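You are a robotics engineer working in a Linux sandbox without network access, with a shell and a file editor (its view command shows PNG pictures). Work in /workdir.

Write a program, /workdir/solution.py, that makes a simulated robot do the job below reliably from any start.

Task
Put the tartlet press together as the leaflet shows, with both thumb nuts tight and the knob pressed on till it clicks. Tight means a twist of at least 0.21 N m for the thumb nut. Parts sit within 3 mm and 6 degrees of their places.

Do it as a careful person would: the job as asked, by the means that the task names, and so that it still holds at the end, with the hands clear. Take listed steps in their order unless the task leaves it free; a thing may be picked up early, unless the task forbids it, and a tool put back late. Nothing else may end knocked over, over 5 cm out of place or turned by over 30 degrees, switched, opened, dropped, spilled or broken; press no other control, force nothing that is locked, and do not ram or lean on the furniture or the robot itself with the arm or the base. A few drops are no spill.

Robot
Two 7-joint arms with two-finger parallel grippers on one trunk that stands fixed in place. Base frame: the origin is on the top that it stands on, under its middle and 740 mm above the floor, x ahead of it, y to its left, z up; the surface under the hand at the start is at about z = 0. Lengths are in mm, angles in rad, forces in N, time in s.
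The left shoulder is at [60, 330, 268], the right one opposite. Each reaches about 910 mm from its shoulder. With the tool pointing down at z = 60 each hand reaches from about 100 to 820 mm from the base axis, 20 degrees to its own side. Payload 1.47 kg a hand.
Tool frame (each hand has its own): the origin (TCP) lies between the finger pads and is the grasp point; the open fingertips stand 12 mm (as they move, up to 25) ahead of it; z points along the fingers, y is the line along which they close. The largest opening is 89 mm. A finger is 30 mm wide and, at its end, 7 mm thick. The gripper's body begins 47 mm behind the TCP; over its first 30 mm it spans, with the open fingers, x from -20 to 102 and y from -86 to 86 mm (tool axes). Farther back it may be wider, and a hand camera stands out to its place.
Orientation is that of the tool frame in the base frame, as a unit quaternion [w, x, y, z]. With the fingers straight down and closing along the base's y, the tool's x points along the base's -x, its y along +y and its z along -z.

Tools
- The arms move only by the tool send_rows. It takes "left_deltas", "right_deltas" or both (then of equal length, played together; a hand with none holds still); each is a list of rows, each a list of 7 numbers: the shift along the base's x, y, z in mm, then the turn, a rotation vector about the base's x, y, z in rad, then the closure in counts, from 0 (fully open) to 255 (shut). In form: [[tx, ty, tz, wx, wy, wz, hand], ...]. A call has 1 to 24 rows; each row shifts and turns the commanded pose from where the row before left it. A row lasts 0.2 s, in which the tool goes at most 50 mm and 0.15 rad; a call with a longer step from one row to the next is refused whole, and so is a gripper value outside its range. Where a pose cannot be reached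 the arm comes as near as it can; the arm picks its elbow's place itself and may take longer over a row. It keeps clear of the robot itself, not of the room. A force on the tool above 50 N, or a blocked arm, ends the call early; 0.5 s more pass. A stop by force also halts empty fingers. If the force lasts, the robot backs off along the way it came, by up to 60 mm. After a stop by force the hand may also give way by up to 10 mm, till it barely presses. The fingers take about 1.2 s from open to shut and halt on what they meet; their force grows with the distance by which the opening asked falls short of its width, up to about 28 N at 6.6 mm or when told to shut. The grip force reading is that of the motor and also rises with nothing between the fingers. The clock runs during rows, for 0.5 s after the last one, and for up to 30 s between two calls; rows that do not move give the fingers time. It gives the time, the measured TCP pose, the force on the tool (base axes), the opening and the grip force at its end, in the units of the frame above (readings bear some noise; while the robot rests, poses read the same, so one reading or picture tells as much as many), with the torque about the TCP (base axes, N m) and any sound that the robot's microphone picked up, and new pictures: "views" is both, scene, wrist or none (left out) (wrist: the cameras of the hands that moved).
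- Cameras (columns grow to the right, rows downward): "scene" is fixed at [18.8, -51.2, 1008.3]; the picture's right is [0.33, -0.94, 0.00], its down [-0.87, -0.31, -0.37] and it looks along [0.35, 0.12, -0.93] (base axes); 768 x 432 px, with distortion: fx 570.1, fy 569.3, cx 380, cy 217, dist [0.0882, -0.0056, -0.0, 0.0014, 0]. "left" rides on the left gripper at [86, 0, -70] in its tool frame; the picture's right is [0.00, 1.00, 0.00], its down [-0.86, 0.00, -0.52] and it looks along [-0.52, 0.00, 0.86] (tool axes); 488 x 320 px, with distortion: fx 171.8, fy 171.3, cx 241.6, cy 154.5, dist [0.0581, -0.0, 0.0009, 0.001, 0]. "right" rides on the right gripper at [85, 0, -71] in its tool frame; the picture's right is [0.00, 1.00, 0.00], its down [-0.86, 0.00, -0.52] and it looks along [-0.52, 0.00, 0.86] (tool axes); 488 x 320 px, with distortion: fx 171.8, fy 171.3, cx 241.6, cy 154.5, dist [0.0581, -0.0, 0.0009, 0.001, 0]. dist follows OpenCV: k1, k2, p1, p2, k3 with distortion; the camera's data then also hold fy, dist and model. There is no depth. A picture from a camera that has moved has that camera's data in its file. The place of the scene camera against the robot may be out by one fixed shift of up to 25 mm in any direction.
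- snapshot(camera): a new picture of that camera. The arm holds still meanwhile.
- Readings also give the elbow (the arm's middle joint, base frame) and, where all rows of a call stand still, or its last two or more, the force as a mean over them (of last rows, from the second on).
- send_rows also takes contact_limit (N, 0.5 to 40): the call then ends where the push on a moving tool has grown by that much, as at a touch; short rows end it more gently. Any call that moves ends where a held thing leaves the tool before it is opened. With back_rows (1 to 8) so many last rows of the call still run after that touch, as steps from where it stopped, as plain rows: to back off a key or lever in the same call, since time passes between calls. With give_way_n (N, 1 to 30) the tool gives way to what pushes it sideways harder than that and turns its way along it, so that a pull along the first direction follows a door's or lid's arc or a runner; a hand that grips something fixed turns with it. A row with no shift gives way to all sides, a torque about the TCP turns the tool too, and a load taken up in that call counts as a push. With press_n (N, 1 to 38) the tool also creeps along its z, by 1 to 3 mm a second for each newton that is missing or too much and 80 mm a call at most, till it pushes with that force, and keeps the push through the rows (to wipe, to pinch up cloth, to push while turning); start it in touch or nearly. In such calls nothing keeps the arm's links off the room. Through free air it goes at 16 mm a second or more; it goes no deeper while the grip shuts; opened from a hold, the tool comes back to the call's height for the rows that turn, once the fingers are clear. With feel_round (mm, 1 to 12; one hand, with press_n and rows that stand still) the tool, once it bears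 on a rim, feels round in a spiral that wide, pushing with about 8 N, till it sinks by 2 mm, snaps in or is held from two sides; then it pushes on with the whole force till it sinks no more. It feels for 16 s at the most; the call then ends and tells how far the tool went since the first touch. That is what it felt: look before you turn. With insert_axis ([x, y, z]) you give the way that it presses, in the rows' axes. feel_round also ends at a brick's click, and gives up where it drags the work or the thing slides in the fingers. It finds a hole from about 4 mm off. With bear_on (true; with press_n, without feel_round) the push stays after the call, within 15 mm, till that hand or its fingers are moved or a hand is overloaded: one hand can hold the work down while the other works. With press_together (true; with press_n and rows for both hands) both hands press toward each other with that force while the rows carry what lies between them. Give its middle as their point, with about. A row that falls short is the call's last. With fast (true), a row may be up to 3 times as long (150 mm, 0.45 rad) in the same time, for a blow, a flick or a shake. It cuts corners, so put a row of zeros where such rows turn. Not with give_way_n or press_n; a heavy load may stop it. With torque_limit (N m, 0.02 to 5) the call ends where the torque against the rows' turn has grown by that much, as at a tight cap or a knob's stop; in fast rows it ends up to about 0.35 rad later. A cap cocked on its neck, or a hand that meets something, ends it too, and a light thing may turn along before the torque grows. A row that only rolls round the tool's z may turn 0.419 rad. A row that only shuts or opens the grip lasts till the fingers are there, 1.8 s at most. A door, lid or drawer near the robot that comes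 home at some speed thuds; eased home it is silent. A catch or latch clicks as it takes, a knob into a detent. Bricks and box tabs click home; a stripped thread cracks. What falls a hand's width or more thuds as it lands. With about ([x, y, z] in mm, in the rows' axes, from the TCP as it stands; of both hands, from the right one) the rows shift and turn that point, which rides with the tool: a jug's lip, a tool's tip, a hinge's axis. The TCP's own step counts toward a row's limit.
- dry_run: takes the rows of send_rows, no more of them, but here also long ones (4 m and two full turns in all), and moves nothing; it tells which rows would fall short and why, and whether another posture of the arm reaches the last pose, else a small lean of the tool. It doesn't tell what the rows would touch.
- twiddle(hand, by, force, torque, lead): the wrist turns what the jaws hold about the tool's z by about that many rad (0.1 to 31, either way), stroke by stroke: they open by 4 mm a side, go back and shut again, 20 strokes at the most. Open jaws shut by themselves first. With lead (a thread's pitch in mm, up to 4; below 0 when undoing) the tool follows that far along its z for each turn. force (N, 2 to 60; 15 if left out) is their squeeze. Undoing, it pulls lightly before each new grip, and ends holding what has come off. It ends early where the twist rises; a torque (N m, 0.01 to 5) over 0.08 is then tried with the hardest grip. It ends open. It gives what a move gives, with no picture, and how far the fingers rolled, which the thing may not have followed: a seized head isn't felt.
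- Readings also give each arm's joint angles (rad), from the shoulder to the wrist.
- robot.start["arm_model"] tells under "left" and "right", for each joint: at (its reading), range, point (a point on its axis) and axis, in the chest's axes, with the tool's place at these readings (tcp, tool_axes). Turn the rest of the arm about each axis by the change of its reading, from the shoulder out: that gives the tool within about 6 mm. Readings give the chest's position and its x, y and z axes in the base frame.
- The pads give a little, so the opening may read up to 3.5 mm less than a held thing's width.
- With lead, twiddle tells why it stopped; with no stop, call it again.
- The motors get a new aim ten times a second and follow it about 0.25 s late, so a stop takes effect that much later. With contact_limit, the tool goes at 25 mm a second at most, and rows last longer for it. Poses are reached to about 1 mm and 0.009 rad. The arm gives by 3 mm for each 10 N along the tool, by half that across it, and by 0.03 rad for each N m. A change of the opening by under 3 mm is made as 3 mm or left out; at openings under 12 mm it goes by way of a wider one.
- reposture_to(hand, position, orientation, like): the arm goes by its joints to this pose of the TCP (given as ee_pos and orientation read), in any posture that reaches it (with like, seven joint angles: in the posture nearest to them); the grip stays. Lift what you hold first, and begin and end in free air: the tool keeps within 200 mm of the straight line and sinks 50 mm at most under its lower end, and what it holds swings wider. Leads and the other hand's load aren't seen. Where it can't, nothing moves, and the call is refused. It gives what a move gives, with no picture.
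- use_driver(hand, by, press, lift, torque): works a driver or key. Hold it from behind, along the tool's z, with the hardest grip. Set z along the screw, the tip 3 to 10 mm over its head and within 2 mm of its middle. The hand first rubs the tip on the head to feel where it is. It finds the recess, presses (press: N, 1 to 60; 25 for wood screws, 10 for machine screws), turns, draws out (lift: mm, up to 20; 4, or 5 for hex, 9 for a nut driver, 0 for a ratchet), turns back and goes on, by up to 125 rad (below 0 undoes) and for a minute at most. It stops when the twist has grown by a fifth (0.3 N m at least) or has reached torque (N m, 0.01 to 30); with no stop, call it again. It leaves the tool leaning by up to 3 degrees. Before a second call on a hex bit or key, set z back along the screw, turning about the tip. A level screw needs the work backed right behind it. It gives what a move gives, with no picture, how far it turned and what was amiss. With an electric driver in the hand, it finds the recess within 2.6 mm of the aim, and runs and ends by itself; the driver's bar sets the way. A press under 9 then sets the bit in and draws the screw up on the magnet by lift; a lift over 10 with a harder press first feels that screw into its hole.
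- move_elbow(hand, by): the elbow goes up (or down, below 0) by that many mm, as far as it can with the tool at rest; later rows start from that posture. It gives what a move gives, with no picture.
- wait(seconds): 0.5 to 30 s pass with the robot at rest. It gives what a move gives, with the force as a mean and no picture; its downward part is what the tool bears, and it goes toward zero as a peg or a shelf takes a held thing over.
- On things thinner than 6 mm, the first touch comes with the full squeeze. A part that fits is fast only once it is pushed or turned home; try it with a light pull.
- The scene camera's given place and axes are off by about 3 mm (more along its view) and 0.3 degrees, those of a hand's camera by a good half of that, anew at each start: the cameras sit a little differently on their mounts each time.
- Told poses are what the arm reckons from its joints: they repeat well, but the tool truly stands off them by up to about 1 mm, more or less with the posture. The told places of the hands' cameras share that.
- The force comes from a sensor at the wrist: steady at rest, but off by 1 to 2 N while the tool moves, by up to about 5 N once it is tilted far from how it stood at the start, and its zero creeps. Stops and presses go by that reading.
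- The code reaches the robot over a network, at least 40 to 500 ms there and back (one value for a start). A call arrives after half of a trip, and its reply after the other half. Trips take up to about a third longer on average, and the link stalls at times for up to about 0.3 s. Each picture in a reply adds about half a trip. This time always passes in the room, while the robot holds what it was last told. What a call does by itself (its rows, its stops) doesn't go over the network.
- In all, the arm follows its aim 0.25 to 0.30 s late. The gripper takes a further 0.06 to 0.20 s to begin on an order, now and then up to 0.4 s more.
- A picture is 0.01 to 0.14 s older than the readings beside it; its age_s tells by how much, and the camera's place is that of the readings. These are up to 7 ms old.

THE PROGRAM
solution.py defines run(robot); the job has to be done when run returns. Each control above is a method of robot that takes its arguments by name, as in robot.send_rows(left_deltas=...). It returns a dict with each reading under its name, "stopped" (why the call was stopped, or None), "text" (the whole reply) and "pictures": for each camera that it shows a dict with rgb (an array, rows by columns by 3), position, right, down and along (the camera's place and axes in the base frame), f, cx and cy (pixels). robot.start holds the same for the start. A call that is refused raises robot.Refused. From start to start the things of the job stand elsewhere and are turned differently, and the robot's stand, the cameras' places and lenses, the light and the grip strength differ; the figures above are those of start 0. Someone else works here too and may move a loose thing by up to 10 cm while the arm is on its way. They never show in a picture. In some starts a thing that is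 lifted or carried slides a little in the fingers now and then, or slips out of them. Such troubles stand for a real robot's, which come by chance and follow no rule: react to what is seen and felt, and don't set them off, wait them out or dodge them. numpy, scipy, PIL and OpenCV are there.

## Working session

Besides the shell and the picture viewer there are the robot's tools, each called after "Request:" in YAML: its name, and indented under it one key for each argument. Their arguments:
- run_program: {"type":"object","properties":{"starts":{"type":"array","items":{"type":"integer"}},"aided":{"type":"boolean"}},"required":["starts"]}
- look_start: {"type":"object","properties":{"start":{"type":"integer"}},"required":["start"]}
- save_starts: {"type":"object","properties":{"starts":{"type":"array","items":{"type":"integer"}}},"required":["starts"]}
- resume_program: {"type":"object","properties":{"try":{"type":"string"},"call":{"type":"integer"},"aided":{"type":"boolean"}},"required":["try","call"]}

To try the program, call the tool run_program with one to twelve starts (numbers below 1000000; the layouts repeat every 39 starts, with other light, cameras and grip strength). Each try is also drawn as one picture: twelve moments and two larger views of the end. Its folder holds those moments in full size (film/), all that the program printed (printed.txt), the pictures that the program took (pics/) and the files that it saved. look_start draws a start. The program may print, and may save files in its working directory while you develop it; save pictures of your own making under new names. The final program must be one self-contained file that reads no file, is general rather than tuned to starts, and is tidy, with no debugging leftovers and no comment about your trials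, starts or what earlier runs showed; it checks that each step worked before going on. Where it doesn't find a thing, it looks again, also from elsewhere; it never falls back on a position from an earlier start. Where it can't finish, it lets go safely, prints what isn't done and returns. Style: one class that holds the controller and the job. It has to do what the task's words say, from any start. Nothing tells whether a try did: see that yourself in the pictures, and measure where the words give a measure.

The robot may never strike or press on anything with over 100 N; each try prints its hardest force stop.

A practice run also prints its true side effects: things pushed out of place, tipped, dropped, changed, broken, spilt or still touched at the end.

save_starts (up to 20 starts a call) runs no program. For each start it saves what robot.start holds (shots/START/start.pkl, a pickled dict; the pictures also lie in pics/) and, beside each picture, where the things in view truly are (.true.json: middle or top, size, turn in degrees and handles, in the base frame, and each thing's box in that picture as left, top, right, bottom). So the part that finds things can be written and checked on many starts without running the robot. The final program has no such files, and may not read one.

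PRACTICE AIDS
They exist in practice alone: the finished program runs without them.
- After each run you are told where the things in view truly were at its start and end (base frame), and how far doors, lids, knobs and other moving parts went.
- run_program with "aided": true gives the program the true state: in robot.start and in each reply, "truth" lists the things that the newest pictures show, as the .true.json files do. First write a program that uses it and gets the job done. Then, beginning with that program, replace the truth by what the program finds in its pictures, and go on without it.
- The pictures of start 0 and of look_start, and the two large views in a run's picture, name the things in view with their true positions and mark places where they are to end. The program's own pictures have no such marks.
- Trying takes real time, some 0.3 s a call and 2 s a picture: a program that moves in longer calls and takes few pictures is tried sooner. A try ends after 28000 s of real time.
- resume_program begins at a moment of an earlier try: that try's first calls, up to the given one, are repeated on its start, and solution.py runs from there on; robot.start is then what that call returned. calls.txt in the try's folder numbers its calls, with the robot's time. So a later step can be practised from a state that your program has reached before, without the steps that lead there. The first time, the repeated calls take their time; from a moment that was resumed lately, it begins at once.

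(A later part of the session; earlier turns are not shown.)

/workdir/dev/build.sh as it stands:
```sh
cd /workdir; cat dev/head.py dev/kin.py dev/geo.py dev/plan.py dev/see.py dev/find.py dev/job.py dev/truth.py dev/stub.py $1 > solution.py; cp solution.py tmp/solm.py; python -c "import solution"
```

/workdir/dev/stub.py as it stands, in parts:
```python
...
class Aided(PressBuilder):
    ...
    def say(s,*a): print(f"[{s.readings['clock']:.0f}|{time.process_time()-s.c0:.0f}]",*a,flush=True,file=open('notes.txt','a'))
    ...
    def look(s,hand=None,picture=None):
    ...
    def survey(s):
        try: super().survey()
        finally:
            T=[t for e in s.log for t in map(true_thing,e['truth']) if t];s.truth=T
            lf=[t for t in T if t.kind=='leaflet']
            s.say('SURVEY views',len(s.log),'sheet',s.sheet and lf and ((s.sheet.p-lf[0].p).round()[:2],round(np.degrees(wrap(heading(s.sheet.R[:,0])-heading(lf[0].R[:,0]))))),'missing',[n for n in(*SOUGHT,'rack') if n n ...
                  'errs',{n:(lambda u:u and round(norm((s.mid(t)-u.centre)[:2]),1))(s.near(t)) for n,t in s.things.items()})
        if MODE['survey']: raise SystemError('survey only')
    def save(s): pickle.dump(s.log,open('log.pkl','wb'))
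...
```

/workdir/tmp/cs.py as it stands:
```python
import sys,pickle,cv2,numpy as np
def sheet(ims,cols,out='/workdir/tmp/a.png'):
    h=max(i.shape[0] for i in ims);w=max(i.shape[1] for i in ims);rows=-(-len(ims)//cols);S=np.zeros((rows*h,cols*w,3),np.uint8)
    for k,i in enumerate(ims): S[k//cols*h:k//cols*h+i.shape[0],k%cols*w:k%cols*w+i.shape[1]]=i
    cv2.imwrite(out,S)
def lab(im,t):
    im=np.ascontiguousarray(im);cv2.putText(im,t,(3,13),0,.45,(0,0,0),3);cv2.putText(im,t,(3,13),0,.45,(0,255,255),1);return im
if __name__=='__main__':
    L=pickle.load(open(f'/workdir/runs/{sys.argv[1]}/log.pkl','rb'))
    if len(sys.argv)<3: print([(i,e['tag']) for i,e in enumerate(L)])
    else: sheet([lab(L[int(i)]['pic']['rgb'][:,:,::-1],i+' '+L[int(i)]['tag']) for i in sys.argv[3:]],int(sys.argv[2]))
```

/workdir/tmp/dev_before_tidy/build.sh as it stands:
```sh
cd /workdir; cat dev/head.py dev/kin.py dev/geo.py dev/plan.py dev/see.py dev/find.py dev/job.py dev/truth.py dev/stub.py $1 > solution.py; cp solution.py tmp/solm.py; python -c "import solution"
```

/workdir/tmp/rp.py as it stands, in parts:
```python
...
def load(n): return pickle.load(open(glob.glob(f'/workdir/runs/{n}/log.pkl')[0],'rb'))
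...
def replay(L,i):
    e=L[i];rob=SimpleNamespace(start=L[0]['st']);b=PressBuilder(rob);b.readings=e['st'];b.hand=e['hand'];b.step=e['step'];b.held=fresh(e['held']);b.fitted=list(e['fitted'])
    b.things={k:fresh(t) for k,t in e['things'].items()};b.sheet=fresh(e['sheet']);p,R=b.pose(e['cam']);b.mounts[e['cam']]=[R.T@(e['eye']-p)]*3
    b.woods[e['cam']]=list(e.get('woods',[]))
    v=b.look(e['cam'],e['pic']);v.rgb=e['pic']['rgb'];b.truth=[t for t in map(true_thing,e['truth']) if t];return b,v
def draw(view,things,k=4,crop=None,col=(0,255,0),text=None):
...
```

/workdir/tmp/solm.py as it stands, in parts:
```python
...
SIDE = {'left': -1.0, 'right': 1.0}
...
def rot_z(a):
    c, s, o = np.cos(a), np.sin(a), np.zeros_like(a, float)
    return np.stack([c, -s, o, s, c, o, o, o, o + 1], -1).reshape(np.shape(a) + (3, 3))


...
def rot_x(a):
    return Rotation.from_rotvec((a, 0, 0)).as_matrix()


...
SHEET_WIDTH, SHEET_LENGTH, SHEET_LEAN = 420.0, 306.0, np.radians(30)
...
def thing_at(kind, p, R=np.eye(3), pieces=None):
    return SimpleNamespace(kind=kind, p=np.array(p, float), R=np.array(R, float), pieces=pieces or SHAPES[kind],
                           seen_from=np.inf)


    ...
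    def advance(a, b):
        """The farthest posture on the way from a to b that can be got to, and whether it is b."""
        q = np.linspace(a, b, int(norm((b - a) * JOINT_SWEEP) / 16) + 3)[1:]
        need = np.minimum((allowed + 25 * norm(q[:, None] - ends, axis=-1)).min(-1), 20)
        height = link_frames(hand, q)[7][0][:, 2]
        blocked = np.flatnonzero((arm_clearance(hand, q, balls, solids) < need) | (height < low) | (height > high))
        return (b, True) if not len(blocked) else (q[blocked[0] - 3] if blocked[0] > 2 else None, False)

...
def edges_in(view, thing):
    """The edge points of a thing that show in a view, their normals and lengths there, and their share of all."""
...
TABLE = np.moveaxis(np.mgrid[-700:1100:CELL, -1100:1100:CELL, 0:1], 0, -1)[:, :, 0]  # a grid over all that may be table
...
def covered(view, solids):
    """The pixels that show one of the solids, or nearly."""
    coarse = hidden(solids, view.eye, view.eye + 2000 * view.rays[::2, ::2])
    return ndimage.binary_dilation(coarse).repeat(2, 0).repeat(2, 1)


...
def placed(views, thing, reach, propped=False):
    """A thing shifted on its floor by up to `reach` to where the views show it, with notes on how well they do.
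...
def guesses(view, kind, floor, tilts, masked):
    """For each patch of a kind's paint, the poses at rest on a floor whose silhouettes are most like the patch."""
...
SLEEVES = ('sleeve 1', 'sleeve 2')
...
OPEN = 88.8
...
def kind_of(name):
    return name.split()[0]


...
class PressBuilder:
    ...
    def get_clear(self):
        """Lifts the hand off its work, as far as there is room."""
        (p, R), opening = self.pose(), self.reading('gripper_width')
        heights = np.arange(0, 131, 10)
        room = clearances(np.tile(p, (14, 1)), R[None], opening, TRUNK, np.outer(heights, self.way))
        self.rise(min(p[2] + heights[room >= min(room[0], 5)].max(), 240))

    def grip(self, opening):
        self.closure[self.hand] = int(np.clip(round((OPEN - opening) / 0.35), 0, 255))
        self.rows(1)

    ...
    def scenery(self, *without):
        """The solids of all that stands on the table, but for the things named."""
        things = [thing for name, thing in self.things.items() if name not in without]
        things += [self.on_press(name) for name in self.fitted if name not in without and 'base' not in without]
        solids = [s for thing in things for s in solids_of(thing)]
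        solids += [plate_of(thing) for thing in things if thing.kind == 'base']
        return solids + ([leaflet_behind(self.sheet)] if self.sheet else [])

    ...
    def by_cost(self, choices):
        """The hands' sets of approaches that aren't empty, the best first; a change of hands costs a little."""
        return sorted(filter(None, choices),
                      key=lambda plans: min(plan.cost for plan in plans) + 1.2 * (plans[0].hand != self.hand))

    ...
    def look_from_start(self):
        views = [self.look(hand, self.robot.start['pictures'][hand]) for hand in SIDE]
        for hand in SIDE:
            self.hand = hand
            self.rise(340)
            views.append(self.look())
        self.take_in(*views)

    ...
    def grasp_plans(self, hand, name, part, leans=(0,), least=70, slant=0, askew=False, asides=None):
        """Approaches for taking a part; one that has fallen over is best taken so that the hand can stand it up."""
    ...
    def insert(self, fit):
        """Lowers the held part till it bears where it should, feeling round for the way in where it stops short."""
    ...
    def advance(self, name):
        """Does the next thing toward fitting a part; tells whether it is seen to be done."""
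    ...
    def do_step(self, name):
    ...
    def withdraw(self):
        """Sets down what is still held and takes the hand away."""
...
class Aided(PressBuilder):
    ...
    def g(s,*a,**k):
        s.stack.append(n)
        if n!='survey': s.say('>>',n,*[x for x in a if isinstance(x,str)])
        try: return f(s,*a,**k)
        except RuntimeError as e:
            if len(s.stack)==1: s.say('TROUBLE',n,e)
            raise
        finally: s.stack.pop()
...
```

Request:
run_program:
  starts: [1484]
  aided: true

```text
start 1484: the program ran to its end; ended at 917 s after 497 calls; force stops 0; side effects: none; picture: runs/029_start1484/film.png
truly, at the start (base frame, mm): tartlet press base middle [318.0, 289.0, 67.0], turned -134.0 degrees; press die middle [118.0, 217.0, 12.0], turned 44.0 degrees; fluted tartlet tin middle [345.0, 486.0, 11.0], turned 32.0 degrees; press punch middle [302.0, 589.0, 58.0], turned 111.0 degrees; spacer sleeve middle [173.0, 625.0, 52.0], turned -93.0 degrees; press bridge middle [116.0, 69.0, 8.0], turned -99.0 degrees; guide bush middle [440.0, -70.0, 12.0], turned -110.0 degrees; stop ring middle [285.0, 85.0, 5.0], turned -87.0 degrees; thumb nut middle [286.0, 13.0, 7.0], turned -160.0 degrees; thumb nut middle [355.0, 115.0, 7.0], turned 19.0 degrees; palm knob middle [42.0, -143.0, 18.0], turned 132.0 degrees; leaflet middle [567.0, 416.0, 133.0], turned -93.0 degrees
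truly, at the end (base frame, mm): tartlet press base middle [318.0, 289.0, 67.0], turned -134.0 degrees; press die middle [317.0, 289.0, 33.0], turned -166.0 degrees; fluted tartlet tin middle [317.0, 288.0, 44.0], turned -14.0 degrees; press punch middle [318.0, 288.0, 93.0], turned 96.0 degrees; spacer sleeve middle [361.0, 334.0, 61.0], turned -89.0 degrees; spacer sleeve middle [275.0, 243.0, 61.0], turned -141.0 degrees; press bridge middle [318.0, 289.0, 109.0], turned -134.0 degrees; guide bush middle [318.0, 289.0, 117.0], turned -48.0 degrees; stop ring middle [318.0, 289.0, 134.0], turned -25.0 degrees; thumb nut middle [275.0, 244.0, 124.0], turned 49.0 degrees; thumb nut middle [361.0, 334.0, 124.0], turned 171.0 degrees; palm knob middle [318.0, 288.0, 157.0], turned -104.0 degrees
nut 2: the nut 2 is not where it was
```

```bash
cd /workdir; cat dev/x_nut.py dev/truth.py; sed -n 1,50p dev/x_drop.py | cut -c1-200; grep -n "" runs/028_start1484/calls.txt | sed -n '215,262p' | cut -d: -f2 | tr '\n' ';' | cut -c1-1500
```

```text
class Flipper(Aided):
    def run(s):
        s.look_from_start()
        for name in ('die',*SLEEVES,'bridge'): s.do_step(name)
        for name in ('nut 1','nut 2'):
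            s.step=name;s.facing=UP;s.things[name]=turned_over(s.things[name]);s.facing=-UP;s.troubles=0;s.tried=[];clear=True
            for _ in range(20):
                try:
                    if not clear: clear=True;s.get_clear()
                    if s.held and s.held.R[2,2]<=-.98: break
                    s.advance(name)
                except (RuntimeError,s.robot.Refused) as e: s.troubles+=1;clear=False
            s.look();t=s.held and s.near(s.in_hand());s.say('FLIPPED',name,t and t.tilt);s.save()
            s.do_step(name)
        s.withdraw()
Aided0,Aided=Aided,Flipper
NAMES={'tartlet press base':'base','press die':'die','fluted tartlet tin':'tin','press punch':'punch','spacer sleeve':'sleeve','press bridge':'bridge','guide bush':'bush','stop ring':'ring','thumb nut':'nut','palm knob':'knob','leaflet':'leaflet','peg rack':'rack'}
def true_thing(t):
    k=NAMES.get(t['name'])
    if k is None: return None
    R=rot_z(np.radians(t['yaw']));p=np.array([*t['centre'][:2],t['foot_top_z'][0]],float)
    if k=='leaflet': p=p-R[:,1]*96.5
    th=thing_at(k,p,R,SHAPES.get(k,[0]));th.tilt=t['tilt'];th.centre=np.array(t['centre']);return th

class Dropper(Aided):
    def drop(s,name,rnd,leans,near):
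        s.take(name)
        for _ in range(30):
            o=list(s.things.values());o=s.things['base'] if rnd.random()<.2 else o[rnd.integers(len(o))]
            spot=o.p*(1,1,0)+rot_z(rnd.uniform(0,7))[:,0]*rnd.uniform(25,90)*(1+(o.kind=='base')) if near else s.free_spots(120)[rnd.integers(20)]
            if norm(spot-MIDDLE)>330: continue
            R=pointing_down(YAWS,rnd.choice(leans));p=np.tile(spot+UP*(rnd.uniform(190,270) if near else rnd.uniform(100,200)),(24,1))
            if s.go_to_start_of(approaches(s.hand,p,R,60,s.obstacles(s.hand,other_parked=True),0,0)): break
        s.held=None;s.grip(OPEN);s.robot.wait(seconds=1.5);s.look();s.lost[name]=s.pose()[0]
        T=sorted([t for t in s.truth if t.kind==kind_of(name)],key=lambda t:norm(t.centre[:2]-s.pose()[0][:2]))
        s.say('DROPPED',name,[(t.centre.round().tolist(),t.tilt) for t in T]);return T and T[0].tilt
    def recover(s,name,limit=8):
        clear=True;t0=s.readings['clock']
        for _ in range(30):
            try:
                if not clear: clear=True;s.get_clear()
                if s.held and s.held.R[2,2]<=-.98:
                    s.look();t=s.near(s.in_hand());s.say('RESULT',name,'held; true tilt',t and t.tilt,'after',round(s.readings['clock']-t0),'s, troubles',s.troubles);s.set_down(name);break
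                s.advance(name)
            except (RuntimeError,s.robot.Refused) as e:
                s.troubles+=1;clear=False
                if s.troubles>limit or 'not found' in str(e): s.say('RESULT',name,'FAILED',e);break
        else: s.say('RESULT',name,'FAILED endless')
        s.get_clear()
        if s.held: s.let_go()
        s.save()
    def run(s):
        s.look_from_start();s.survey();seed=int(abs(s.things['base'].p[0])*77);rnd=np.random.default_rng(seed);names=['die','tin','punch','sleeve 1','bridge','nut 1','bush','ring','knob'];rnd.shuffle(
        if FLIP:
            for name in('nut 1','nut 2','tin'):
                for k in range(4):
                    s.step,s.troubles,s.lost,s.tried=name,0,{},[]
                    try:
                        tilt=s.drop(name,rnd,[1.0,1.2,1.4],False)
                        if tilt and tilt>150: s.search(name);break
                        s.recover(name)
                    except (RuntimeError,s.robot.Refused) as e: s.say('SKIP',name,e);s.get_clear();s.recover(name)
            s.say('FLIPPED',[(t.kind,t.tilt) for t in s.truth if t.tilt])
            for name in STEPS: s.do_step(name)
            return s.withdraw()
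        for name in names:
            s.step,s.troubles,s.lost,s.tried=name,1,{},[]
            try: s.drop(name,rnd,[0,0,.3,.6,-.3,.9],True)
            except (RuntimeError,s.robot.Refused) as e:
                s.say('SKIP',name,e);s.get_clear()
            s.recover(name)
Aided0,Aided=Aided,Dropper
FLIP=True
215 363.9 s send_rows;216 364.4 s snapshot;217 367.0 s reposture_to;218 369.0 s reposture_to;219 370.1 s send_rows;220 370.5 s snapshot;221 373.6 s reposture_to;222 375.9 s reposture_to;223 380.6 s reposture_to;224 382.8 s reposture_to;225 385.9 s reposture_to;226 387.6 s reposture_to;227 388.8 s send_rows;228 389.3 s snapshot;229 394.2 s reposture_to;230 396.0 s reposture_to;231 397.8 s reposture_to;232 400.7 s reposture_to;233 403.6 s reposture_to;234 404.9 s send_rows;235 405.3 s snapshot;236 411.9 s send_rows;237 413.7 s reposture_to;238 414.9 s send_rows;239 415.3 s snapshot;240 417.8 s reposture_to;241 418.9 s send_rows;242 419.3 s snapshot;243 421.8 s reposture_to;244 423.0 s send_rows;245 423.4 s snapshot;246 426.1 s reposture_to;247 427.3 s send_rows;248 427.7 s snapshot;249 435.7 s send_rows;250 437.4 s reposture_to;251 438.6 s send_rows;252 439.0 s snapshot;253 441.6 s reposture_to;254 442.8 s send_rows;255 443.2 s snapshot;256 450.2 s reposture_to;257 451.5 s reposture_to;258 454.4 s reposture_to;259 455.5 s send_rows;260 455.9 s snapshot;261 462.7 s reposture_to;262 465.1 s reposture_to;
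```

```bash
cd /workdir; cat > dev/x_end.py <<'E'

class Ender(Aided):
    def run(s):
        if s.readings['clock']>50:
            s.unseen=[];s.step='bridge';s.fitted=['die','tin','punch',*SLEEVES]
            for n,p,y in(('base',(318,289),-134),('bridge',(76,-12),-98),('bush',(440,-70),0),('ring',(285,85),0),('nut 1',(286,13),0),('nut 2',(355,115),0),('knob',(42,-143),0),('rack',(171,585),-93)):
                s.things[n]=thing_at(kind_of(n),(*p,0),rot_z(np.radians(y)))
            R=rot_z(np.radians(-93));s.sheet=thing_at('sheet',np.array([567,416,0])-R[:,1]*96.5,R@rot_x(-SHEET_LEAN))
            s.votes+=3*(norm((TABLE-(230,100,0))[...,:2]/(330,560),axis=-1)<1);s.bare=s.votes>0
            for h in SIDE: s.hand=h;s.grip(OPEN);s.look()
            s.do_step('bridge');return s.withdraw()
        s.look_from_start();s.survey();s.step='bridge'
        for lean in(-.3,.95,0):
            s.tried=[];s.troubles=0
            s.ways_to_take=lambda name:s.by_cost(s.grasp_plans(h,name,s.things[name],(lean,),asides=(66,-66)) for h in SIDE)
            clear=True
            for _ in range(8):
                try:
                    if not clear: clear=True;s.get_clear()
                    had=s.held;s.advance('bridge')
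                    if had and not s.held: break
                except (RuntimeError,s.robot.Refused) as e: clear=False
            s.look();s.say('RESULT',lean,[(t.centre.round().tolist(),t.tilt) for t in s.truth if t.kind=='bridge'],s.things.get('bridge') and s.things['bridge'].p.round())
            s.save()
Aided0,Aided=Aided,Ender
E
sh dev/build.sh dev/x_end.py; grep -n "leaflet" dev/stub.py | cut -c1-260
```

```text
63:            lf=[t for t in T if t.kind=='leaflet']
```

Request:
run_program:
  starts: [430,431,432,433]
  aided: true

```text
start 430: the program ran to its end; ended at 253 s after 167 calls; force stops 0; side effects: none; picture: runs/030_start430/film.png
truly, at the start (base frame, mm): tartlet press base middle [376.0, 161.0, 67.0], turned 20.0 degrees; press die middle [434.0, 466.0, 12.0], turned -104.0 degrees; fluted tartlet tin middle [492.0, 278.0, 11.0], turned -81.0 degrees; press punch middle [227.0, 240.0, 58.0], turned 171.0 degrees; spacer sleeve middle [574.0, 438.0, 52.0], turned -132.0 degrees; spacer sleeve middle [521.0, 378.0, 52.0], turned -132.0 degrees; press bridge middle [101.0, -163.0, 8.0], turned 79.0 degrees; guide bush middle [142.0, 35.0, 12.0], turned 100.0 degrees; stop ring middle [223.0, 79.0, 5.0], turned -131.0 degrees; thumb nut middle [350.0, 375.0, 7.0], turned -26.0 degrees; thumb nut middle [145.0, 145.0, 7.0], turned -19.0 degrees; palm knob middle [199.0, -56.0, 18.0], turned -115.0 degrees; leaflet middle [542.0, -53.0, 133.0], turned -126.0 degrees; peg rack middle [548.0, 408.0, 17.0], turned -132.0 degrees
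truly, at the end (base frame, mm): tartlet press base middle [376.0, 161.0, 67.0], turned 20.0 degrees; press die middle [434.0, 466.0, 12.0], turned -104.0 degrees; fluted tartlet tin middle [492.0, 278.0, 11.0], turned -81.0 degrees; press punch middle [227.0, 240.0, 58.0], turned 171.0 degrees; spacer sleeve middle [574.0, 438.0, 52.0], turned -132.0 degrees; spacer sleeve middle [521.0, 378.0, 52.0], turned -132.0 degrees; press bridge middle [261.0, -284.0, 8.0], turned 61.0 degrees; guide bush middle [142.0, 35.0, 12.0], turned 100.0 degrees; stop ring middle [223.0, 79.0, 5.0], turned -131.0 degrees; thumb nut middle [350.0, 375.0, 7.0], turned -26.0 degrees; thumb nut middle [145.0, 145.0, 7.0], turned -19.0 degrees; palm knob middle [199.0, -56.0, 18.0], turned -115.0 degrees; leaflet middle [542.0, -53.0, 133.0], turned -126.0 degrees

start 431: the program ran to its end; ended at 250 s after 159 calls; force stops 0; side effects: none; picture: runs/030_start431/film.png
truly, at the start (base frame, mm): tartlet press base middle [318.0, 289.0, 67.0], turned -134.0 degrees; press die middle [118.0, 217.0, 12.0], turned 44.0 degrees; fluted tartlet tin middle [345.0, 486.0, 11.0], turned 32.0 degrees; press punch middle [302.0, 589.0, 58.0], turned 111.0 degrees; spacer sleeve middle [173.0, 625.0, 52.0], turned -93.0 degrees; spacer sleeve middle [170.0, 545.0, 52.0], turned -93.0 degrees; press bridge middle [116.0, 69.0, 8.0], turned -99.0 degrees; guide bush middle [440.0, -70.0, 12.0], turned -110.0 degrees; stop ring middle [285.0, 85.0, 5.0], turned -87.0 degrees; thumb nut middle [286.0, 13.0, 7.0], turned -160.0 degrees; thumb nut middle [355.0, 115.0, 7.0], turned 19.0 degrees; leaflet middle [567.0, 416.0, 133.0], turned -93.0 degrees; peg rack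 middle [171.0, 585.0, 17.0], turned -93.0 degrees
truly, at the end (base frame, mm): tartlet press base middle [318.0, 289.0, 67.0], turned -134.0 degrees; press die middle [118.0, 217.0, 12.0], turned 44.0 degrees; fluted tartlet tin middle [345.0, 486.0, 11.0], turned 32.0 degrees; press punch middle [302.0, 589.0, 58.0], turned 111.0 degrees; spacer sleeve middle [173.0, 625.0, 52.0], turned -93.0 degrees; spacer sleeve middle [170.0, 545.0, 52.0], turned -93.0 degrees; press bridge middle [308.0, -140.0, 8.0], turned -75.0 degrees; guide bush middle [440.0, -70.0, 12.0], turned -110.0 degrees; stop ring middle [285.0, 85.0, 5.0], turned -87.0 degrees; thumb nut middle [286.0, 13.0, 7.0], turned -160.0 degrees; thumb nut middle [355.0, 115.0, 7.0], turned 19.0 degrees; palm knob middle [42.0, -143.0, 18.0], turned 132.0 degrees

start 432: the program ran to its end; ended at 196 s after 135 calls; force stops 0; side effects: none; picture: runs/030_start432/film.png
truly, at the start (base frame, mm): tartlet press base middle [382.0, 210.0, 67.0], turned -137.0 degrees; press die middle [97.0, 215.0, 12.0], turned -70.0 degrees; fluted tartlet tin middle [221.0, 150.0, 11.0], turned 64.0 degrees; press punch middle [360.0, 416.0, 58.0], turned -81.0 degrees; spacer sleeve middle [205.0, 557.0, 52.0], turned -91.0 degrees; spacer sleeve middle [204.0, 477.0, 52.0], turned -91.0 degrees; press bridge middle [333.0, -47.0, 8.0], turned 48.0 degrees; guide bush middle [352.0, 58.0, 12.0], turned -160.0 degrees; stop ring middle [204.0, -67.0, 5.0], turned -72.0 degrees; thumb nut middle [457.0, 20.0, 7.0], turned 171.0 degrees; thumb nut middle [248.0, 64.0, 7.0], turned -54.0 degrees; palm knob middle [314.0, -202.0, 18.0], turned -174.0 degrees; leaflet middle [620.0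, 272.0, 133.0], turned -84.0 degrees; peg rack middle [204.0, 517.0, 17.0], turned -91.0 degrees
truly, at the end (base frame, mm): tartlet press base middle [382.0, 210.0, 67.0], turned -137.0 degrees; press die middle [97.0, 215.0, 12.0], turned -70.0 degrees; fluted tartlet tin middle [221.0, 150.0, 11.0], turned 64.0 degrees; press punch middle [360.0, 416.0, 58.0], turned -81.0 degrees; spacer sleeve middle [205.0, 557.0, 52.0], turned -91.0 degrees; press bridge middle [548.0, -139.0, 8.0], turned 150.0 degrees; guide bush middle [352.0, 58.0, 12.0], turned -160.0 degrees; stop ring middle [204.0, -67.0, 5.0], turned -72.0 degrees; thumb nut middle [457.0, 20.0, 7.0], turned 171.0 degrees; thumb nut middle [248.0, 64.0, 7.0], turned -54.0 degrees; palm knob middle [314.0, -202.0, 18.0], turned -174.0 degrees; leaflet middle [620.0, 272.0, 133.0], turned -84.0 degrees

start 433: the program ran to its end; ended at 261 s after 140 calls; force stops 0; side effects: none; picture: runs/030_start433/film.png
truly, at the start (base frame, mm): tartlet press base middle [160.0, 122.0, 67.0], turned 61.0 degrees; press die middle [125.0, 515.0, 12.0], turned 128.0 degrees; fluted tartlet tin middle [424.0, 333.0, 11.0], turned 169.0 degrees; press punch middle [201.0, 346.0, 58.0], turned -17.0 degrees; spacer sleeve middle [238.0, 514.0, 52.0], turned -96.0 degrees; spacer sleeve middle [230.0, 434.0, 52.0], turned -96.0 degrees; press bridge middle [399.0, 96.0, 8.0], turned -178.0 degrees; guide bush middle [29.0, 79.0, 12.0], turned 28.0 degrees; stop ring middle [416.0, -11.0, 5.0], turned -79.0 degrees; thumb nut middle [52.0, -74.0, 7.0], turned -162.0 degrees; thumb nut middle [296.0, 16.0, 7.0], turned -166.0 degrees; palm knob middle [173.0, -151.0, 18.0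], turned -168.0 degrees; peg rack middle [234.0, 474.0, 17.0], turned -96.0 degrees; leaflet middle [606.0, 338.0, 133.0], turned -90.0 degrees
truly, at the end (base frame, mm): tartlet press base middle [160.0, 122.0, 67.0], turned 61.0 degrees; press die middle [125.0, 515.0, 12.0], turned 128.0 degrees; fluted tartlet tin middle [424.0, 333.0, 11.0], turned 169.0 degrees; press punch middle [201.0, 346.0, 58.0], turned -17.0 degrees; spacer sleeve middle [238.0, 514.0, 52.0], turned -96.0 degrees; spacer sleeve middle [230.0, 434.0, 52.0], turned -96.0 degrees; press bridge middle [399.0, 96.0, 8.0], turned -178.0 degrees; guide bush middle [29.0, 79.0, 12.0], turned 28.0 degrees; stop ring middle [416.0, -11.0, 5.0], turned -79.0 degrees; thumb nut middle [52.0, -74.0, 7.0], turned -162.0 degrees; thumb nut middle [296.0, 16.0, 7.0], turned -166.0 degrees; palm knob middle [173.0, -151.0, 18.0], turned -168.0 degrees
```

```bash
cd /workdir; for s in 430 431 432 433; do echo == $s; sed -n '/SURVEY/,$p' runs/030_start$s/notes.txt | grep -v -E "check #|SURVEY|posture|>> fit" | cut -c1-150 | head -34; done
```

```text
== 430
[119|35] >> take bridge
[125|35] plan left [113. -96.  30.] yaw 1.37 lean -0.3 rise 190 cost 13.0
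[136|36]     {'contact_limit': 4} [114.2 -96.8  30.8] F [-0.2  0.4 -0.3] w 52.0  
[142|36] >> set_down bridge
[147|38] plan left [ 258. -142.   31.] yaw 0.79 lean -0.3 rise 150 cost -1.0
[147|38] HELD #23 bridge moved [-0.6 -0.   2.4] tilt 1 | err [-0.2 -0.4  1.8] true tilt 0
[152|38]     {'contact_limit': 3} [ 258.9 -139.8   31.2] F [-0.1  0.3 -2.4] w 34.0 stopped in row 11 (left hand): the force on the tool changed by as 
[154|38] RESULT -0.3 [([212.0, -187.0, 8.0], 0)] [ 212. -187.   -0.]
[154|38] >> take bridge
[161|39] plan left [ 267. -132.   29.] yaw -2.36 lean 0.95 rise 190 cost 12.6
[171|39]     {'contact_limit': 4} [ 266.3 -133.5   29.5] F [-0.6  0.7 -0.1] w 52.8  
[178|40] >> set_down bridge
[181|41] plan left [ 251. -121.   29.] yaw -2.09 lean 0.95 rise 150 cost 0.7
[186|41]     {'contact_limit': 3} [ 251.  -120.9   28.8] F [-0.6  1.5  0.1] w 34.0 stopped in row 11 (left hand): the force on the tool changed by as 
[189|41] RESULT 0.95 [([213.0, -189.0, 8.0], 0)] [ 212. -189.    0.]
[189|41] >> search bridge
[198|42] plan right [ 137. -229.  300.] yaw -0.71 lean 0.4 rise 0 cost 0.5
[207|43] plan right [108. -31. 170.] yaw -2.18 lean 0.65 rise 0 cost -0.8
[210|43] plan right [341. -84. 170.] yaw 3.02 lean 0.65 rise 0 cost -0.8
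[220|45] plan right [  62. -178.  170.] yaw -0.46 lean 0.65 rise 0 cost -0.0
[221|49] >> take bridge
[228|49] plan right [ 245. -131.   27.] yaw -2.09 lean 0.0 rise 190 cost 10.8
[237|50]     {'contact_limit': 4} [ 245.2 -131.7   27.2] F [ 0.   0.2 -0.1] w 52.0  
[244|50] >> set_down bridge
[246|51] plan right [ 293. -227.   27.] yaw -2.09 lean -0.01 rise 150 cost 0.2
[250|51]     {'contact_limit': 3} [ 292.8 -226.7   27.5] F [ 0.1  0.2 -2.5] w 34.0 stopped in row 10 (right hand): the force on the tool changed by as
[253|51] RESULT 0 [([261.0, -284.0, 8.0], 0)] [ 260. -283.    0.]
[253|52] end []
== 431
[100|28] >> take bridge
[106|29] plan left [124. 136.  30.] yaw -1.72 lean -0.3 rise 190 cost 13.1
[118|30]     {'contact_limit': 4} [126.2 133.9  30.6] F [-0.1 -0.1  0.3] w 52.0  
[126|30] >> set_down bridge
[131|32] plan left [ 244. -157.   30.] yaw 0.26 lean -0.3 rise 150 cost -0.5
[136|32]     {'contact_limit': 3} [ 244.5 -157.3   29.6] F [ 0.3  0.  -2.2] w 34.0 stopped in row 12 (left hand): the force on the tool changed by as 
[139|32] RESULT -0.3 [([308.0, -140.0, 8.0], 0)] [ 308. -140.    0.]
[139|32] >> take bridge
[143|32] plan left [ 360. -126.   29.] yaw 0.26 lean 0.95 rise 190 cost 13.0
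[154|33]     {'contact_limit': 4} [ 361.2 -126.4   29.2] F [ 0.1  0.1 -0.2] w 52.8  
[160|33] >> set_down bridge
[163|34] plan left [ 312. -154.   29.] yaw -0.26 lean 0.95 rise 150 cost 0.1
[168|35]     {'contact_limit': 3} [ 311.8 -154.8   29.2] F [-0.2  0.2 -0.8] w 34.0 stopped in row 11 (left hand): the force on the tool changed by as 
[171|35] RESULT 0.95 [([260.0, -140.0, 8.0], 0)] [ 260. -141.   -0.]
[171|35] >> search bridge
[178|35] plan left [ 303. -214.  300.] yaw -2.98 lean 0.4 rise 0 cost -0.5
[184|35] plan left [113.  -6. 170.] yaw -1.94 lean 0.65 rise 0 cost 0.3
[210|43] plan right [ 276. -329.  170.] yaw 2.46 lean 0.65 rise 0 cost -0.9
[213|44] plan right [367.  -2. 170.] yaw 2.86 lean 0.65 rise 0 cost -1.0
[214|46] >> take bridge
[220|47] plan right [ 323. -158.   27.] yaw 2.88 lean 0.0 rise 190 cost 10.0
[231|48]     {'contact_limit': 4} [ 323.8 -157.8   27.6] F [-0.2 -0.4 -0.1] w 52.0  
[238|48] >> set_down bridge
[242|49] plan right [ 325. -204.   27.] yaw 1.83 lean -0.0 rise 150 cost -0.8
[247|49]     {'contact_limit': 3} [ 324.9 -203.6   26.8] F [ 0.2 -0.4 -2. ] w 34.0 stopped in row 11 (right hand): the force on the tool changed by as
[250|50] RESULT 0 [([308.0, -140.0, 8.0], 0)] [ 308. -140.    0.]
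[250|50] end []
== 432
[59|19] >> take bridge
[67|19] plan left [289. -96.  30.] yaw 0.83 lean -0.3 rise 190 cost 10.6
[77|20]     {'contact_limit': 4} [288.1 -95.2  31. ] F [ 0.  -0.2  0.2] w 52.0  
[83|20] >> set_down bridge
[86|21] plan left [ 419. -197.   31.] yaw 1.05 lean -0.3 rise 150 cost -0.8
[92|21]     {'contact_limit': 3} [ 419.6 -197.7   30.7] F [ 0.  -0.1 -2. ] w 34.0 stopped in row 11 (left hand): the force on the tool changed by as m
[95|22] RESULT -0.3 [([454.0, -141.0, 8.0], 0)] [ 453. -140.   -0.]
[95|22] >> take bridge
[101|22] plan left [ 426. -187.   29.] yaw -2.09 lean 0.95 rise 190 cost 12.4
[112|23]     {'contact_limit': 4} [ 425.6 -189.    29.2] F [ 0.  -0.1  0.1] w 52.8  
[119|23] >> set_down bridge
[121|24] plan left [ 438. -192.   29.] yaw -1.83 lean 0.95 rise 150 cost -0.2
[126|24]     {'contact_limit': 3} [ 438.6 -191.7   29.2] F [ 0.2  0.  -0.1] w 34.0 stopped in row 10 (left hand): the force on the tool changed by as 
[129|24] RESULT 0.95 [([454.0, -139.0, 8.0], 0)] [ 453. -140.    0.]
[129|24] >> search bridge
[134|24] plan left [ 381. -185.  300.] yaw -0.64 lean 0.4 rise 0 cost -1.3
[140|25] plan left [370.  43. 170.] yaw -1.93 lean 0.65 rise 0 cost -1.3
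[147|26] plan left [ 398. -318.  170.] yaw 0.07 lean 0.65 rise 0 cost -0.3
[158|28] plan left [607. -50. 170.] yaw -1.42 lean 0.65 rise 0 cost 0.2
[159|31] >> take bridge
[169|32] plan left [469. -75.  27.] yaw -1.82 lean 0.0 rise 190 cost 10.1
[179|33]     {'contact_limit': 4} [468.9 -75.3  27.6] F [-0.1 -0.2 -0.2] w 52.8  
[185|34] >> set_down bridge
[188|35] plan left [ 490. -107.   27.] yaw -0.52 lean 0.01 rise 150 cost -0.9
[192|35]     {'contact_limit': 3} [ 490.7 -106.6   27.5] F [ 0.  -0.3 -1.7] w 34.0 stopped in row 10 (left hand): the force on the tool changed by as 
[196|35] RESULT 0 [([548.0, -139.0, 8.0], 0)] [ 548. -140.    0.]
[196|35] end []
== 433
[261|78] TROUBLE survey not found: punch
[261|78] CRASH Traceback (most recent call last):
  File "solution.py", line 1702, in run
    try: b.run()
         ~~~~~^^
  File "solution.py", line 1718, in run
    s.look_from_start();s.survey();s.step='bridge'
                        ~~~~~~~~^^
  File "solution.py", line 1693, in g
    try: return f(s,*a,**k)
                ~^^^^^^^^^^
  File "solution.py", line 1680, in survey
    try: super().survey()
         ~~~~~~~~~~~~~~^^
  File "solution.py", line 1215, in survey
    raise RuntimeError(f'not found: {", ".join(missing)}')
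RuntimeError: not found: punch

[261|78] end []
```

```bash
cd /workdir; sh dev/build.sh; grep -v " plan " runs/030_start433/notes.txt | cut -c1-260 | head -12; cat > tmp/t433.py <<'E'
import sys;sys.path.insert(0,'tmp')
from rp import *
L=load('030_start433');ims=[]
for i in range(len(L)):
    b,v=replay(L,i);t=thing_at('punch',(201,346,0))
    v.blockers=v.robot+b.scenery('punch')
    e=edges_in(v,t)[3]
    if e<.5: continue
    f=placed([v],t,10);solids=v.robot+b.scenery('punch','rack');masked=covered(v,solids)
    G=[g for g in guesses(v,'punch',0,(0,),masked) if norm(g.p-t.p)<25]
    print(i,L[i]['cam'],'dist',round(norm(v.eye-t.p)),'shown',round(f.shown,2),'match',round(f.match,2),'sure',round(f.sureness,2),'light',round(f.light,2),'guesses',len(G),[n for n,u in b.things.items() if norm(u.p-t.p)<60])
    if len(ims)<12: ims.append(draw(v,[t],crop=140,text=str(i)))
sheet(ims)
E
python tmp/t433.py
```

```text
[0|0] >> look_from_start
[2|2] NOTE #3 tin None -> [206. 338.   0.] err [-217.7, 4.9]
[31|10] NOTE #8 tin [206. 338.   0.] -> [201. 349.   0.] err [-223.5, 16.1]
[124|40] NOTE #20 tin [201. 349.   0.] -> [202. 344.   0.] err [-221.8, 11.3]
[128|42] NOTE #21 tin [202. 344.   0.] -> [200. 347.   0.] err [-223.8, 13.8]
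[261|78] SURVEY views 39 sheet (array([-0., -1.]), 0) missing ['punch'] errs {'die': np.float64(1.0), 'tin': np.float64(224.2), 'sleeve 1': np.float64(1.2), 'sleeve 2': np.float64(0.1), 'rack': np.float64(0.6), 'bridge': np.float64(0.8), 'ring': np.float64(1.8
[261|78] TROUBLE survey not found: punch
[261|78] CRASH Traceback (most recent call last):
  File "solution.py", line 1702, in run
    try: b.run()
         ~~~~~^^
  File "solution.py", line 1718, in run
0 left dist 586 shown 1.0 match 0.39 sure 0.39 light -0.37 guesses 1 []
2 left dist 604 shown 1.0 match 0.4 sure 0.4 light -0.34 guesses 1 []
8 right dist 494 shown 0.88 match 0.64 sure 0.64 light -0.15 guesses 0 ['tin']
9 right dist 544 shown 0.61 match 0.67 sure 0.67 light -0.09 guesses 0 ['tin']
10 right dist 547 shown 0.85 match 0.65 sure 0.65 light -0.09 guesses 0 ['tin']
13 right dist 530 shown 0.85 match 0.66 sure 0.66 light -0.14 guesses 0 ['tin']
15 right dist 556 shown 0.81 match 0.66 sure 0.66 light -0.08 guesses 0 ['tin']
17 left dist 566 shown 0.82 match 0.59 sure 0.59 light -0.07 guesses 0 ['tin']
20 left dist 475 shown 0.85 match 0.63 sure 0.61 light -0.09 guesses 0 ['tin']
21 left dist 445 shown 0.87 match 0.62 sure 0.62 light -0.09 guesses 0 ['tin']
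24 left dist 473 shown 0.85 match 0.6 sure 0.6 light -0.12 guesses 0 ['tin']
26 left dist 602 shown 0.81 match 0.54 sure 0.54 light -0.05 guesses 0 ['tin']
27 left dist 683 shown 0.58 match 0.57 sure 0.57 light 0.02 guesses 0 ['tin']
29 left dist 446 shown 0.87 match 0.64 sure 0.64 light -0.12 guesses 0 ['tin']
30 left dist 507 shown 0.83 match 0.62 sure 0.61 light -0.14 guesses 0 ['tin']
31 left dist 496 shown 0.75 match 0.58 sure 0.57 light -0.25 guesses 0 ['tin']
33 left dist 502 shown 0.85 match 0.63 sure 0.63 light -0.14 guesses 0 ['tin']
34 left dist 457 shown 0.85 match 0.62 sure 0.62 light -0.1 guesses 0 ['tin']
35 left dist 503 shown 0.84 match 0.63 sure 0.63 light -0.11 guesses 0 ['tin']
36 left dist 487 shown 0.85 match 0.62 sure 0.62 light -0.1 guesses 0 ['tin']
37 left dist 519 shown 0.79 match 0.58 sure 0.58 light -0.11 guesses 0 ['tin']
38 left dist 580 shown 0.81 match 0.57 sure 0.57 light -0.06 guesses 0 ['tin']Traceback (most recent call last):
  File "/workdir/tmp/t433.py", line 13, in <module>
    sheet(ims)
    ~~~~~^^^^^
TypeError: sheet() missing 1 required positional argument: 'cols'
```

```bash
cd /workdir; cat > tmp/t433.py <<'E'
import sys;sys.path.insert(0,'tmp')
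from rp import *
L=load('030_start433');ims=[]
for i in range(len(L)):
    b,v=replay(L,i);row=f'{i} {L[i]["cam"][0]}'
    for p in((201,346,0),(424,333,0)):
      for k in('punch','tin'):
        t=thing_at(k,p);v.blockers=v.robot
        if edges_in(v,t)[3]<.3: row+=' |'+' '*30;continue
        f=placed([v],t,12);row+=f' |{k[:3]} {norm(v.eye-t.p):4.0f} sh{f.shown:.1f} s{f.sureness:.2f} l{f.light:5.2f} e{f.evidence:.1f}'
    if 'pun' in row or 'tin' in row: print(row)
    if i in(0,2,3,8,20,21): ims.append(draw(v,[thing_at('tin',(206,338,0))],crop=140,text=str(i)))
sheet(ims,3)
E
python tmp/t433.py
```

```text
0 l |pun  586 sh1.0 s0.39 l-0.37 e3.7 |tin  586 sh1.0 s0.51 l-0.18 e3.6 |pun  707 sh0.8 s0.15 l-0.68 e0.9 |tin  707 sh1.0 s0.43 l-0.53 e2.0
1 r |                               |                               |pun  531 sh1.0 s0.24 l-0.63 e0.1 |tin  531 sh1.0 s0.51 l-0.60 e3.4
2 l |pun  604 sh1.0 s0.40 l-0.34 e3.5 |tin  604 sh1.0 s0.48 l-0.21 e3.0 |pun  722 sh1.0 s0.12 l-0.73 e0.6 |tin  722 sh1.0 s0.41 l-0.62 e1.8
3 r |                               |                               |pun  531 sh1.0 s0.30 l-0.60 e0.0 |tin  531 sh1.0 s0.51 l-0.57 e3.4
6 r |                               |                               |pun  614 sh0.6 s0.37 l-0.48 e1.8 |tin  614 sh1.0 s0.51 l-0.44 e3.5
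7 r |                               |                               |pun  530 sh0.5 s0.44 l-0.55 e2.3 |tin  530 sh0.8 s0.56 l-0.55 e3.4
8 r |pun  494 sh1.0 s0.65 l-0.14 e6.4 |tin  494 sh1.0 s0.54 l-0.22 e3.1 |                               |tin  544 sh0.4 s0.61 l-0.35 e2.2
9 r |pun  544 sh0.8 s0.61 l-0.14 e5.8 |tin  544 sh1.0 s0.54 l-0.16 e3.4 |pun  517 sh1.0 s0.35 l-0.63 e0.8 |tin  517 sh1.0 s0.51 l-0.63 e2.8
10 r |pun  547 sh1.0 s0.60 l-0.13 e7.5 |tin  547 sh1.0 s0.56 l-0.17 e4.1 |pun  541 sh1.0 s0.33 l-0.55 e0.2 |tin  541 sh1.0 s0.52 l-0.54 e3.1
11 r |                               |                               |pun  486 sh1.0 s0.34 l-0.65 e0.3 |tin  486 sh1.0 s0.50 l-0.65 e2.8
13 r |pun  530 sh1.0 s0.62 l-0.16 e7.7 |tin  530 sh1.0 s0.55 l-0.21 e4.0 |pun  488 sh0.6 s0.42 l-0.65 e2.0 |tin  488 sh1.0 s0.51 l-0.65 e3.1
14 r |pun  750 sh0.3 s0.47 l-0.13 e2.6 |tin  750 sh0.6 s0.49 l-0.07 e2.7 |                               |                              
15 r |pun  556 sh1.0 s0.60 l-0.12 e7.3 |tin  556 sh1.0 s0.58 l-0.15 e4.2 |pun  513 sh1.0 s0.32 l-0.64 e0.0 |tin  513 sh1.0 s0.51 l-0.64 e3.1
17 l |pun  566 sh1.0 s0.48 l-0.16 e4.8 |tin  566 sh1.0 s0.48 l-0.17 e2.8 |pun  485 sh1.0 s0.31 l-0.62 e0.3 |tin  485 sh1.0 s0.41 l-0.62 e1.7
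18 l |                               |                               |pun  495 sh1.0 s0.30 l-0.60 e0.0 |tin  495 sh1.0 s0.43 l-0.61 e1.9
20 l |pun  475 sh0.9 s0.61 l-0.12 e5.3 |tin  475 sh1.0 s0.54 l-0.22 e2.8 |pun  587 sh1.0 s0.21 l-0.54 e0.3 |tin  587 sh1.0 s0.46 l-0.46 e2.4
21 l |pun  445 sh1.0 s0.64 l-0.09 e5.3 |tin  445 sh1.0 s0.58 l-0.18 e3.5 |pun  493 sh1.0 s0.35 l-0.45 e0.8 |tin  493 sh1.0 s0.49 l-0.43 e2.6
24 l |pun  473 sh1.0 s0.61 l-0.13 e5.1 |tin  473 sh1.0 s0.56 l-0.21 e3.2 |pun  586 sh0.4 s0.35 l-0.61 e1.2 |tin  586 sh0.7 s0.42 l-0.56 e1.5
25 l |                               |tin  598 sh0.2 s0.40 l-0.23 e0.6 |pun  493 sh1.0 s0.32 l-0.43 e0.6 |tin  493 sh1.0 s0.47 l-0.45 e2.4
26 l |pun  602 sh1.0 s0.51 l-0.13 e5.0 |tin  602 sh1.0 s0.53 l-0.11 e3.6 |                               |                              
27 l |pun  683 sh0.8 s0.36 l-0.35 e3.3 |tin  683 sh1.0 s0.43 l-0.09 e2.2 |pun  603 sh1.0 s0.20 l-0.45 e0.0 |tin  603 sh1.0 s0.44 l-0.41 e2.8
29 l |pun  446 sh1.0 s0.66 l-0.12 e5.8 |tin  446 sh1.0 s0.59 l-0.24 e3.6 |pun  507 sh1.0 s0.32 l-0.43 e1.1 |tin  507 sh1.0 s0.51 l-0.43 e3.1
30 l |pun  507 sh1.0 s0.60 l-0.16 e5.7 |tin  507 sh1.0 s0.59 l-0.20 e3.7 |pun  519 sh1.0 s0.31 l-0.54 e0.0 |tin  519 sh1.0 s0.45 l-0.53 e2.0
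31 l |pun  496 sh0.9 s0.58 l-0.26 e4.5 |tin  496 sh0.8 s0.61 l-0.36 e3.5 |                               |tin  599 sh0.5 s0.39 l-0.50 e1.1
32 l |                               |                               |pun  467 sh1.0 s0.29 l-0.66 e0.7 |tin  467 sh1.0 s0.37 l-0.66 e1.7
33 l |pun  502 sh1.0 s0.60 l-0.15 e5.7 |tin  502 sh1.0 s0.57 l-0.19 e3.7 |pun  489 sh1.0 s0.32 l-0.61 e0.6 |tin  489 sh1.0 s0.46 l-0.60 e2.2
34 l |pun  457 sh1.0 s0.61 l-0.11 e5.6 |tin  457 sh1.0 s0.52 l-0.20 e3.1 |pun  534 sh1.0 s0.27 l-0.43 e0.7 |tin  534 sh1.0 s0.49 l-0.42 e3.1
35 l |pun  503 sh1.0 s0.60 l-0.13 e5.8 |tin  503 sh1.0 s0.58 l-0.18 e3.7 |pun  470 sh1.0 s0.33 l-0.63 e0.9 |tin  470 sh1.0 s0.46 l-0.62 e2.2
36 l |pun  487 sh1.0 s0.61 l-0.11 e6.0 |tin  487 sh1.0 s0.55 l-0.18 e3.4 |pun  495 sh0.6 s0.44 l-0.50 e2.2 |tin  495 sh1.0 s0.50 l-0.49 e3.0
37 l |pun  519 sh1.0 s0.57 l-0.12 e5.9 |tin  519 sh1.0 s0.57 l-0.17 e4.0 |                               |                              
38 l |pun  580 sh1.0 s0.54 l-0.10 e6.0 |tin  580 sh1.0 s0.52 l-0.11 e3.7 |                               |                              
```

View /workdir/tmp/a.png

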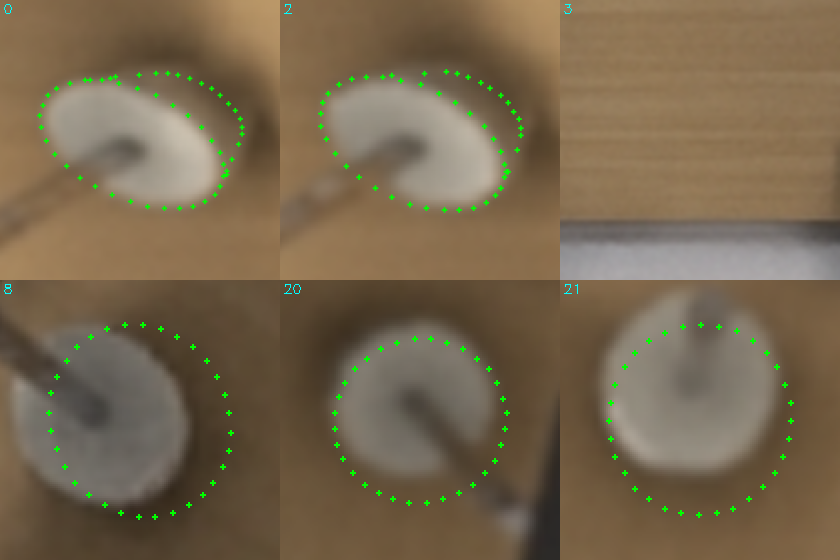

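```bash
cd /workdir; cat > tmp/tp.py <<'E'
import sys;sys.path.insert(0,'tmp')
from rp import *
part=int(sys.argv[1]);out=[];t0=time.time()
files=sorted(glob.glob('/workdir/runs/02[4-9]_start*/log.pkl')+glob.glob('/workdir/runs/030_start*/log.pkl'))[part::2]
for f in files:
    L=pickle.load(open(f,'rb'));n=f.split('/')[-2]
    T={}
    for e in L[:12]:
        for t in map(true_thing,e['truth']):
            if t and t.kind in('tin','punch'): T.setdefault(t.kind,t)
    for i,e in enumerate(L[:16]):
        if e['tag'] not in('look_from_start','survey'): break
        b,v=replay(L,i)
        for k,t in T.items():
            b.things={n:u for n,u in b.things.items() if norm(u.p-t.p)>30}
            v.blockers=v.robot+b.scenery()
            if edges_in(v,thing_at(k,t.p))[3]<.5: continue
            a,c=(placed([v],thing_at(kk,t.p),14) for kk in(k,{'tin':'punch','punch':'tin'}[k]))
            if min(a.shown,c.shown)>.75: out.append((n,i,k,norm(v.eye-t.p),a.evidence,c.evidence))
    if time.time()-t0>200: break
pickle.dump(out,open(f'tmp/tp{part}.pkl','wb'))
E
(python tmp/tp.py 0 & python tmp/tp.py 1; wait); python - <<'E'
import pickle,numpy as np
O=sum((pickle.load(open(f'/workdir/tmp/tp{k}.pkl','rb')) for k in(0,1)),[])
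print(len({o[0] for o in O}),'runs')
for k in('tin','punch'):
    A=np.array([o[3:] for o in O if o[2]==k]);d=A[:,1]-A[:,2]
    print(k,len(A),'right minus wrong, percentiles',np.percentile(d,[0,1,5,25,50,95]).round(2),'right by >1:',(d>1).mean().round(2),'wrong by >1:',(d<-1).sum())
    for o in sorted((o for o in O if o[2]==k),key=lambda o:o[4]-o[5])[:4]: print('  ',o[:3],np.round(o[3:],1))
E
```

```text
45 runs
tin 198 right minus wrong, percentiles [-0.17  0.03  0.2   1.09  1.8   3.58] right by >1: 0.79 wrong by >1: 0
   ('024_start391', 7, 'tin') [480.8   2.6   2.8]
   ('024_start396', 8, 'tin') [460.8   2.3   2.4]
   ('024_start398', 6, 'tin') [465.7   2.1   2.1]
   ('030_start430', 7, 'tin') [486.    3.    2.9]
punch 193 right minus wrong, percentiles [-0.99  0.02  0.76  1.84  2.39  3.92] right by >1: 0.93 wrong by >1: 0
   ('026_start420', 0, 'punch') [519.    3.9   4.9]
   ('026_start420', 2, 'punch') [557.3   4.3   4.9]
   ('030_start433', 0, 'punch') [586.3   3.7   3.6]
   ('025_start402', 2, 'punch') [550.7   4.3   4.2]
```

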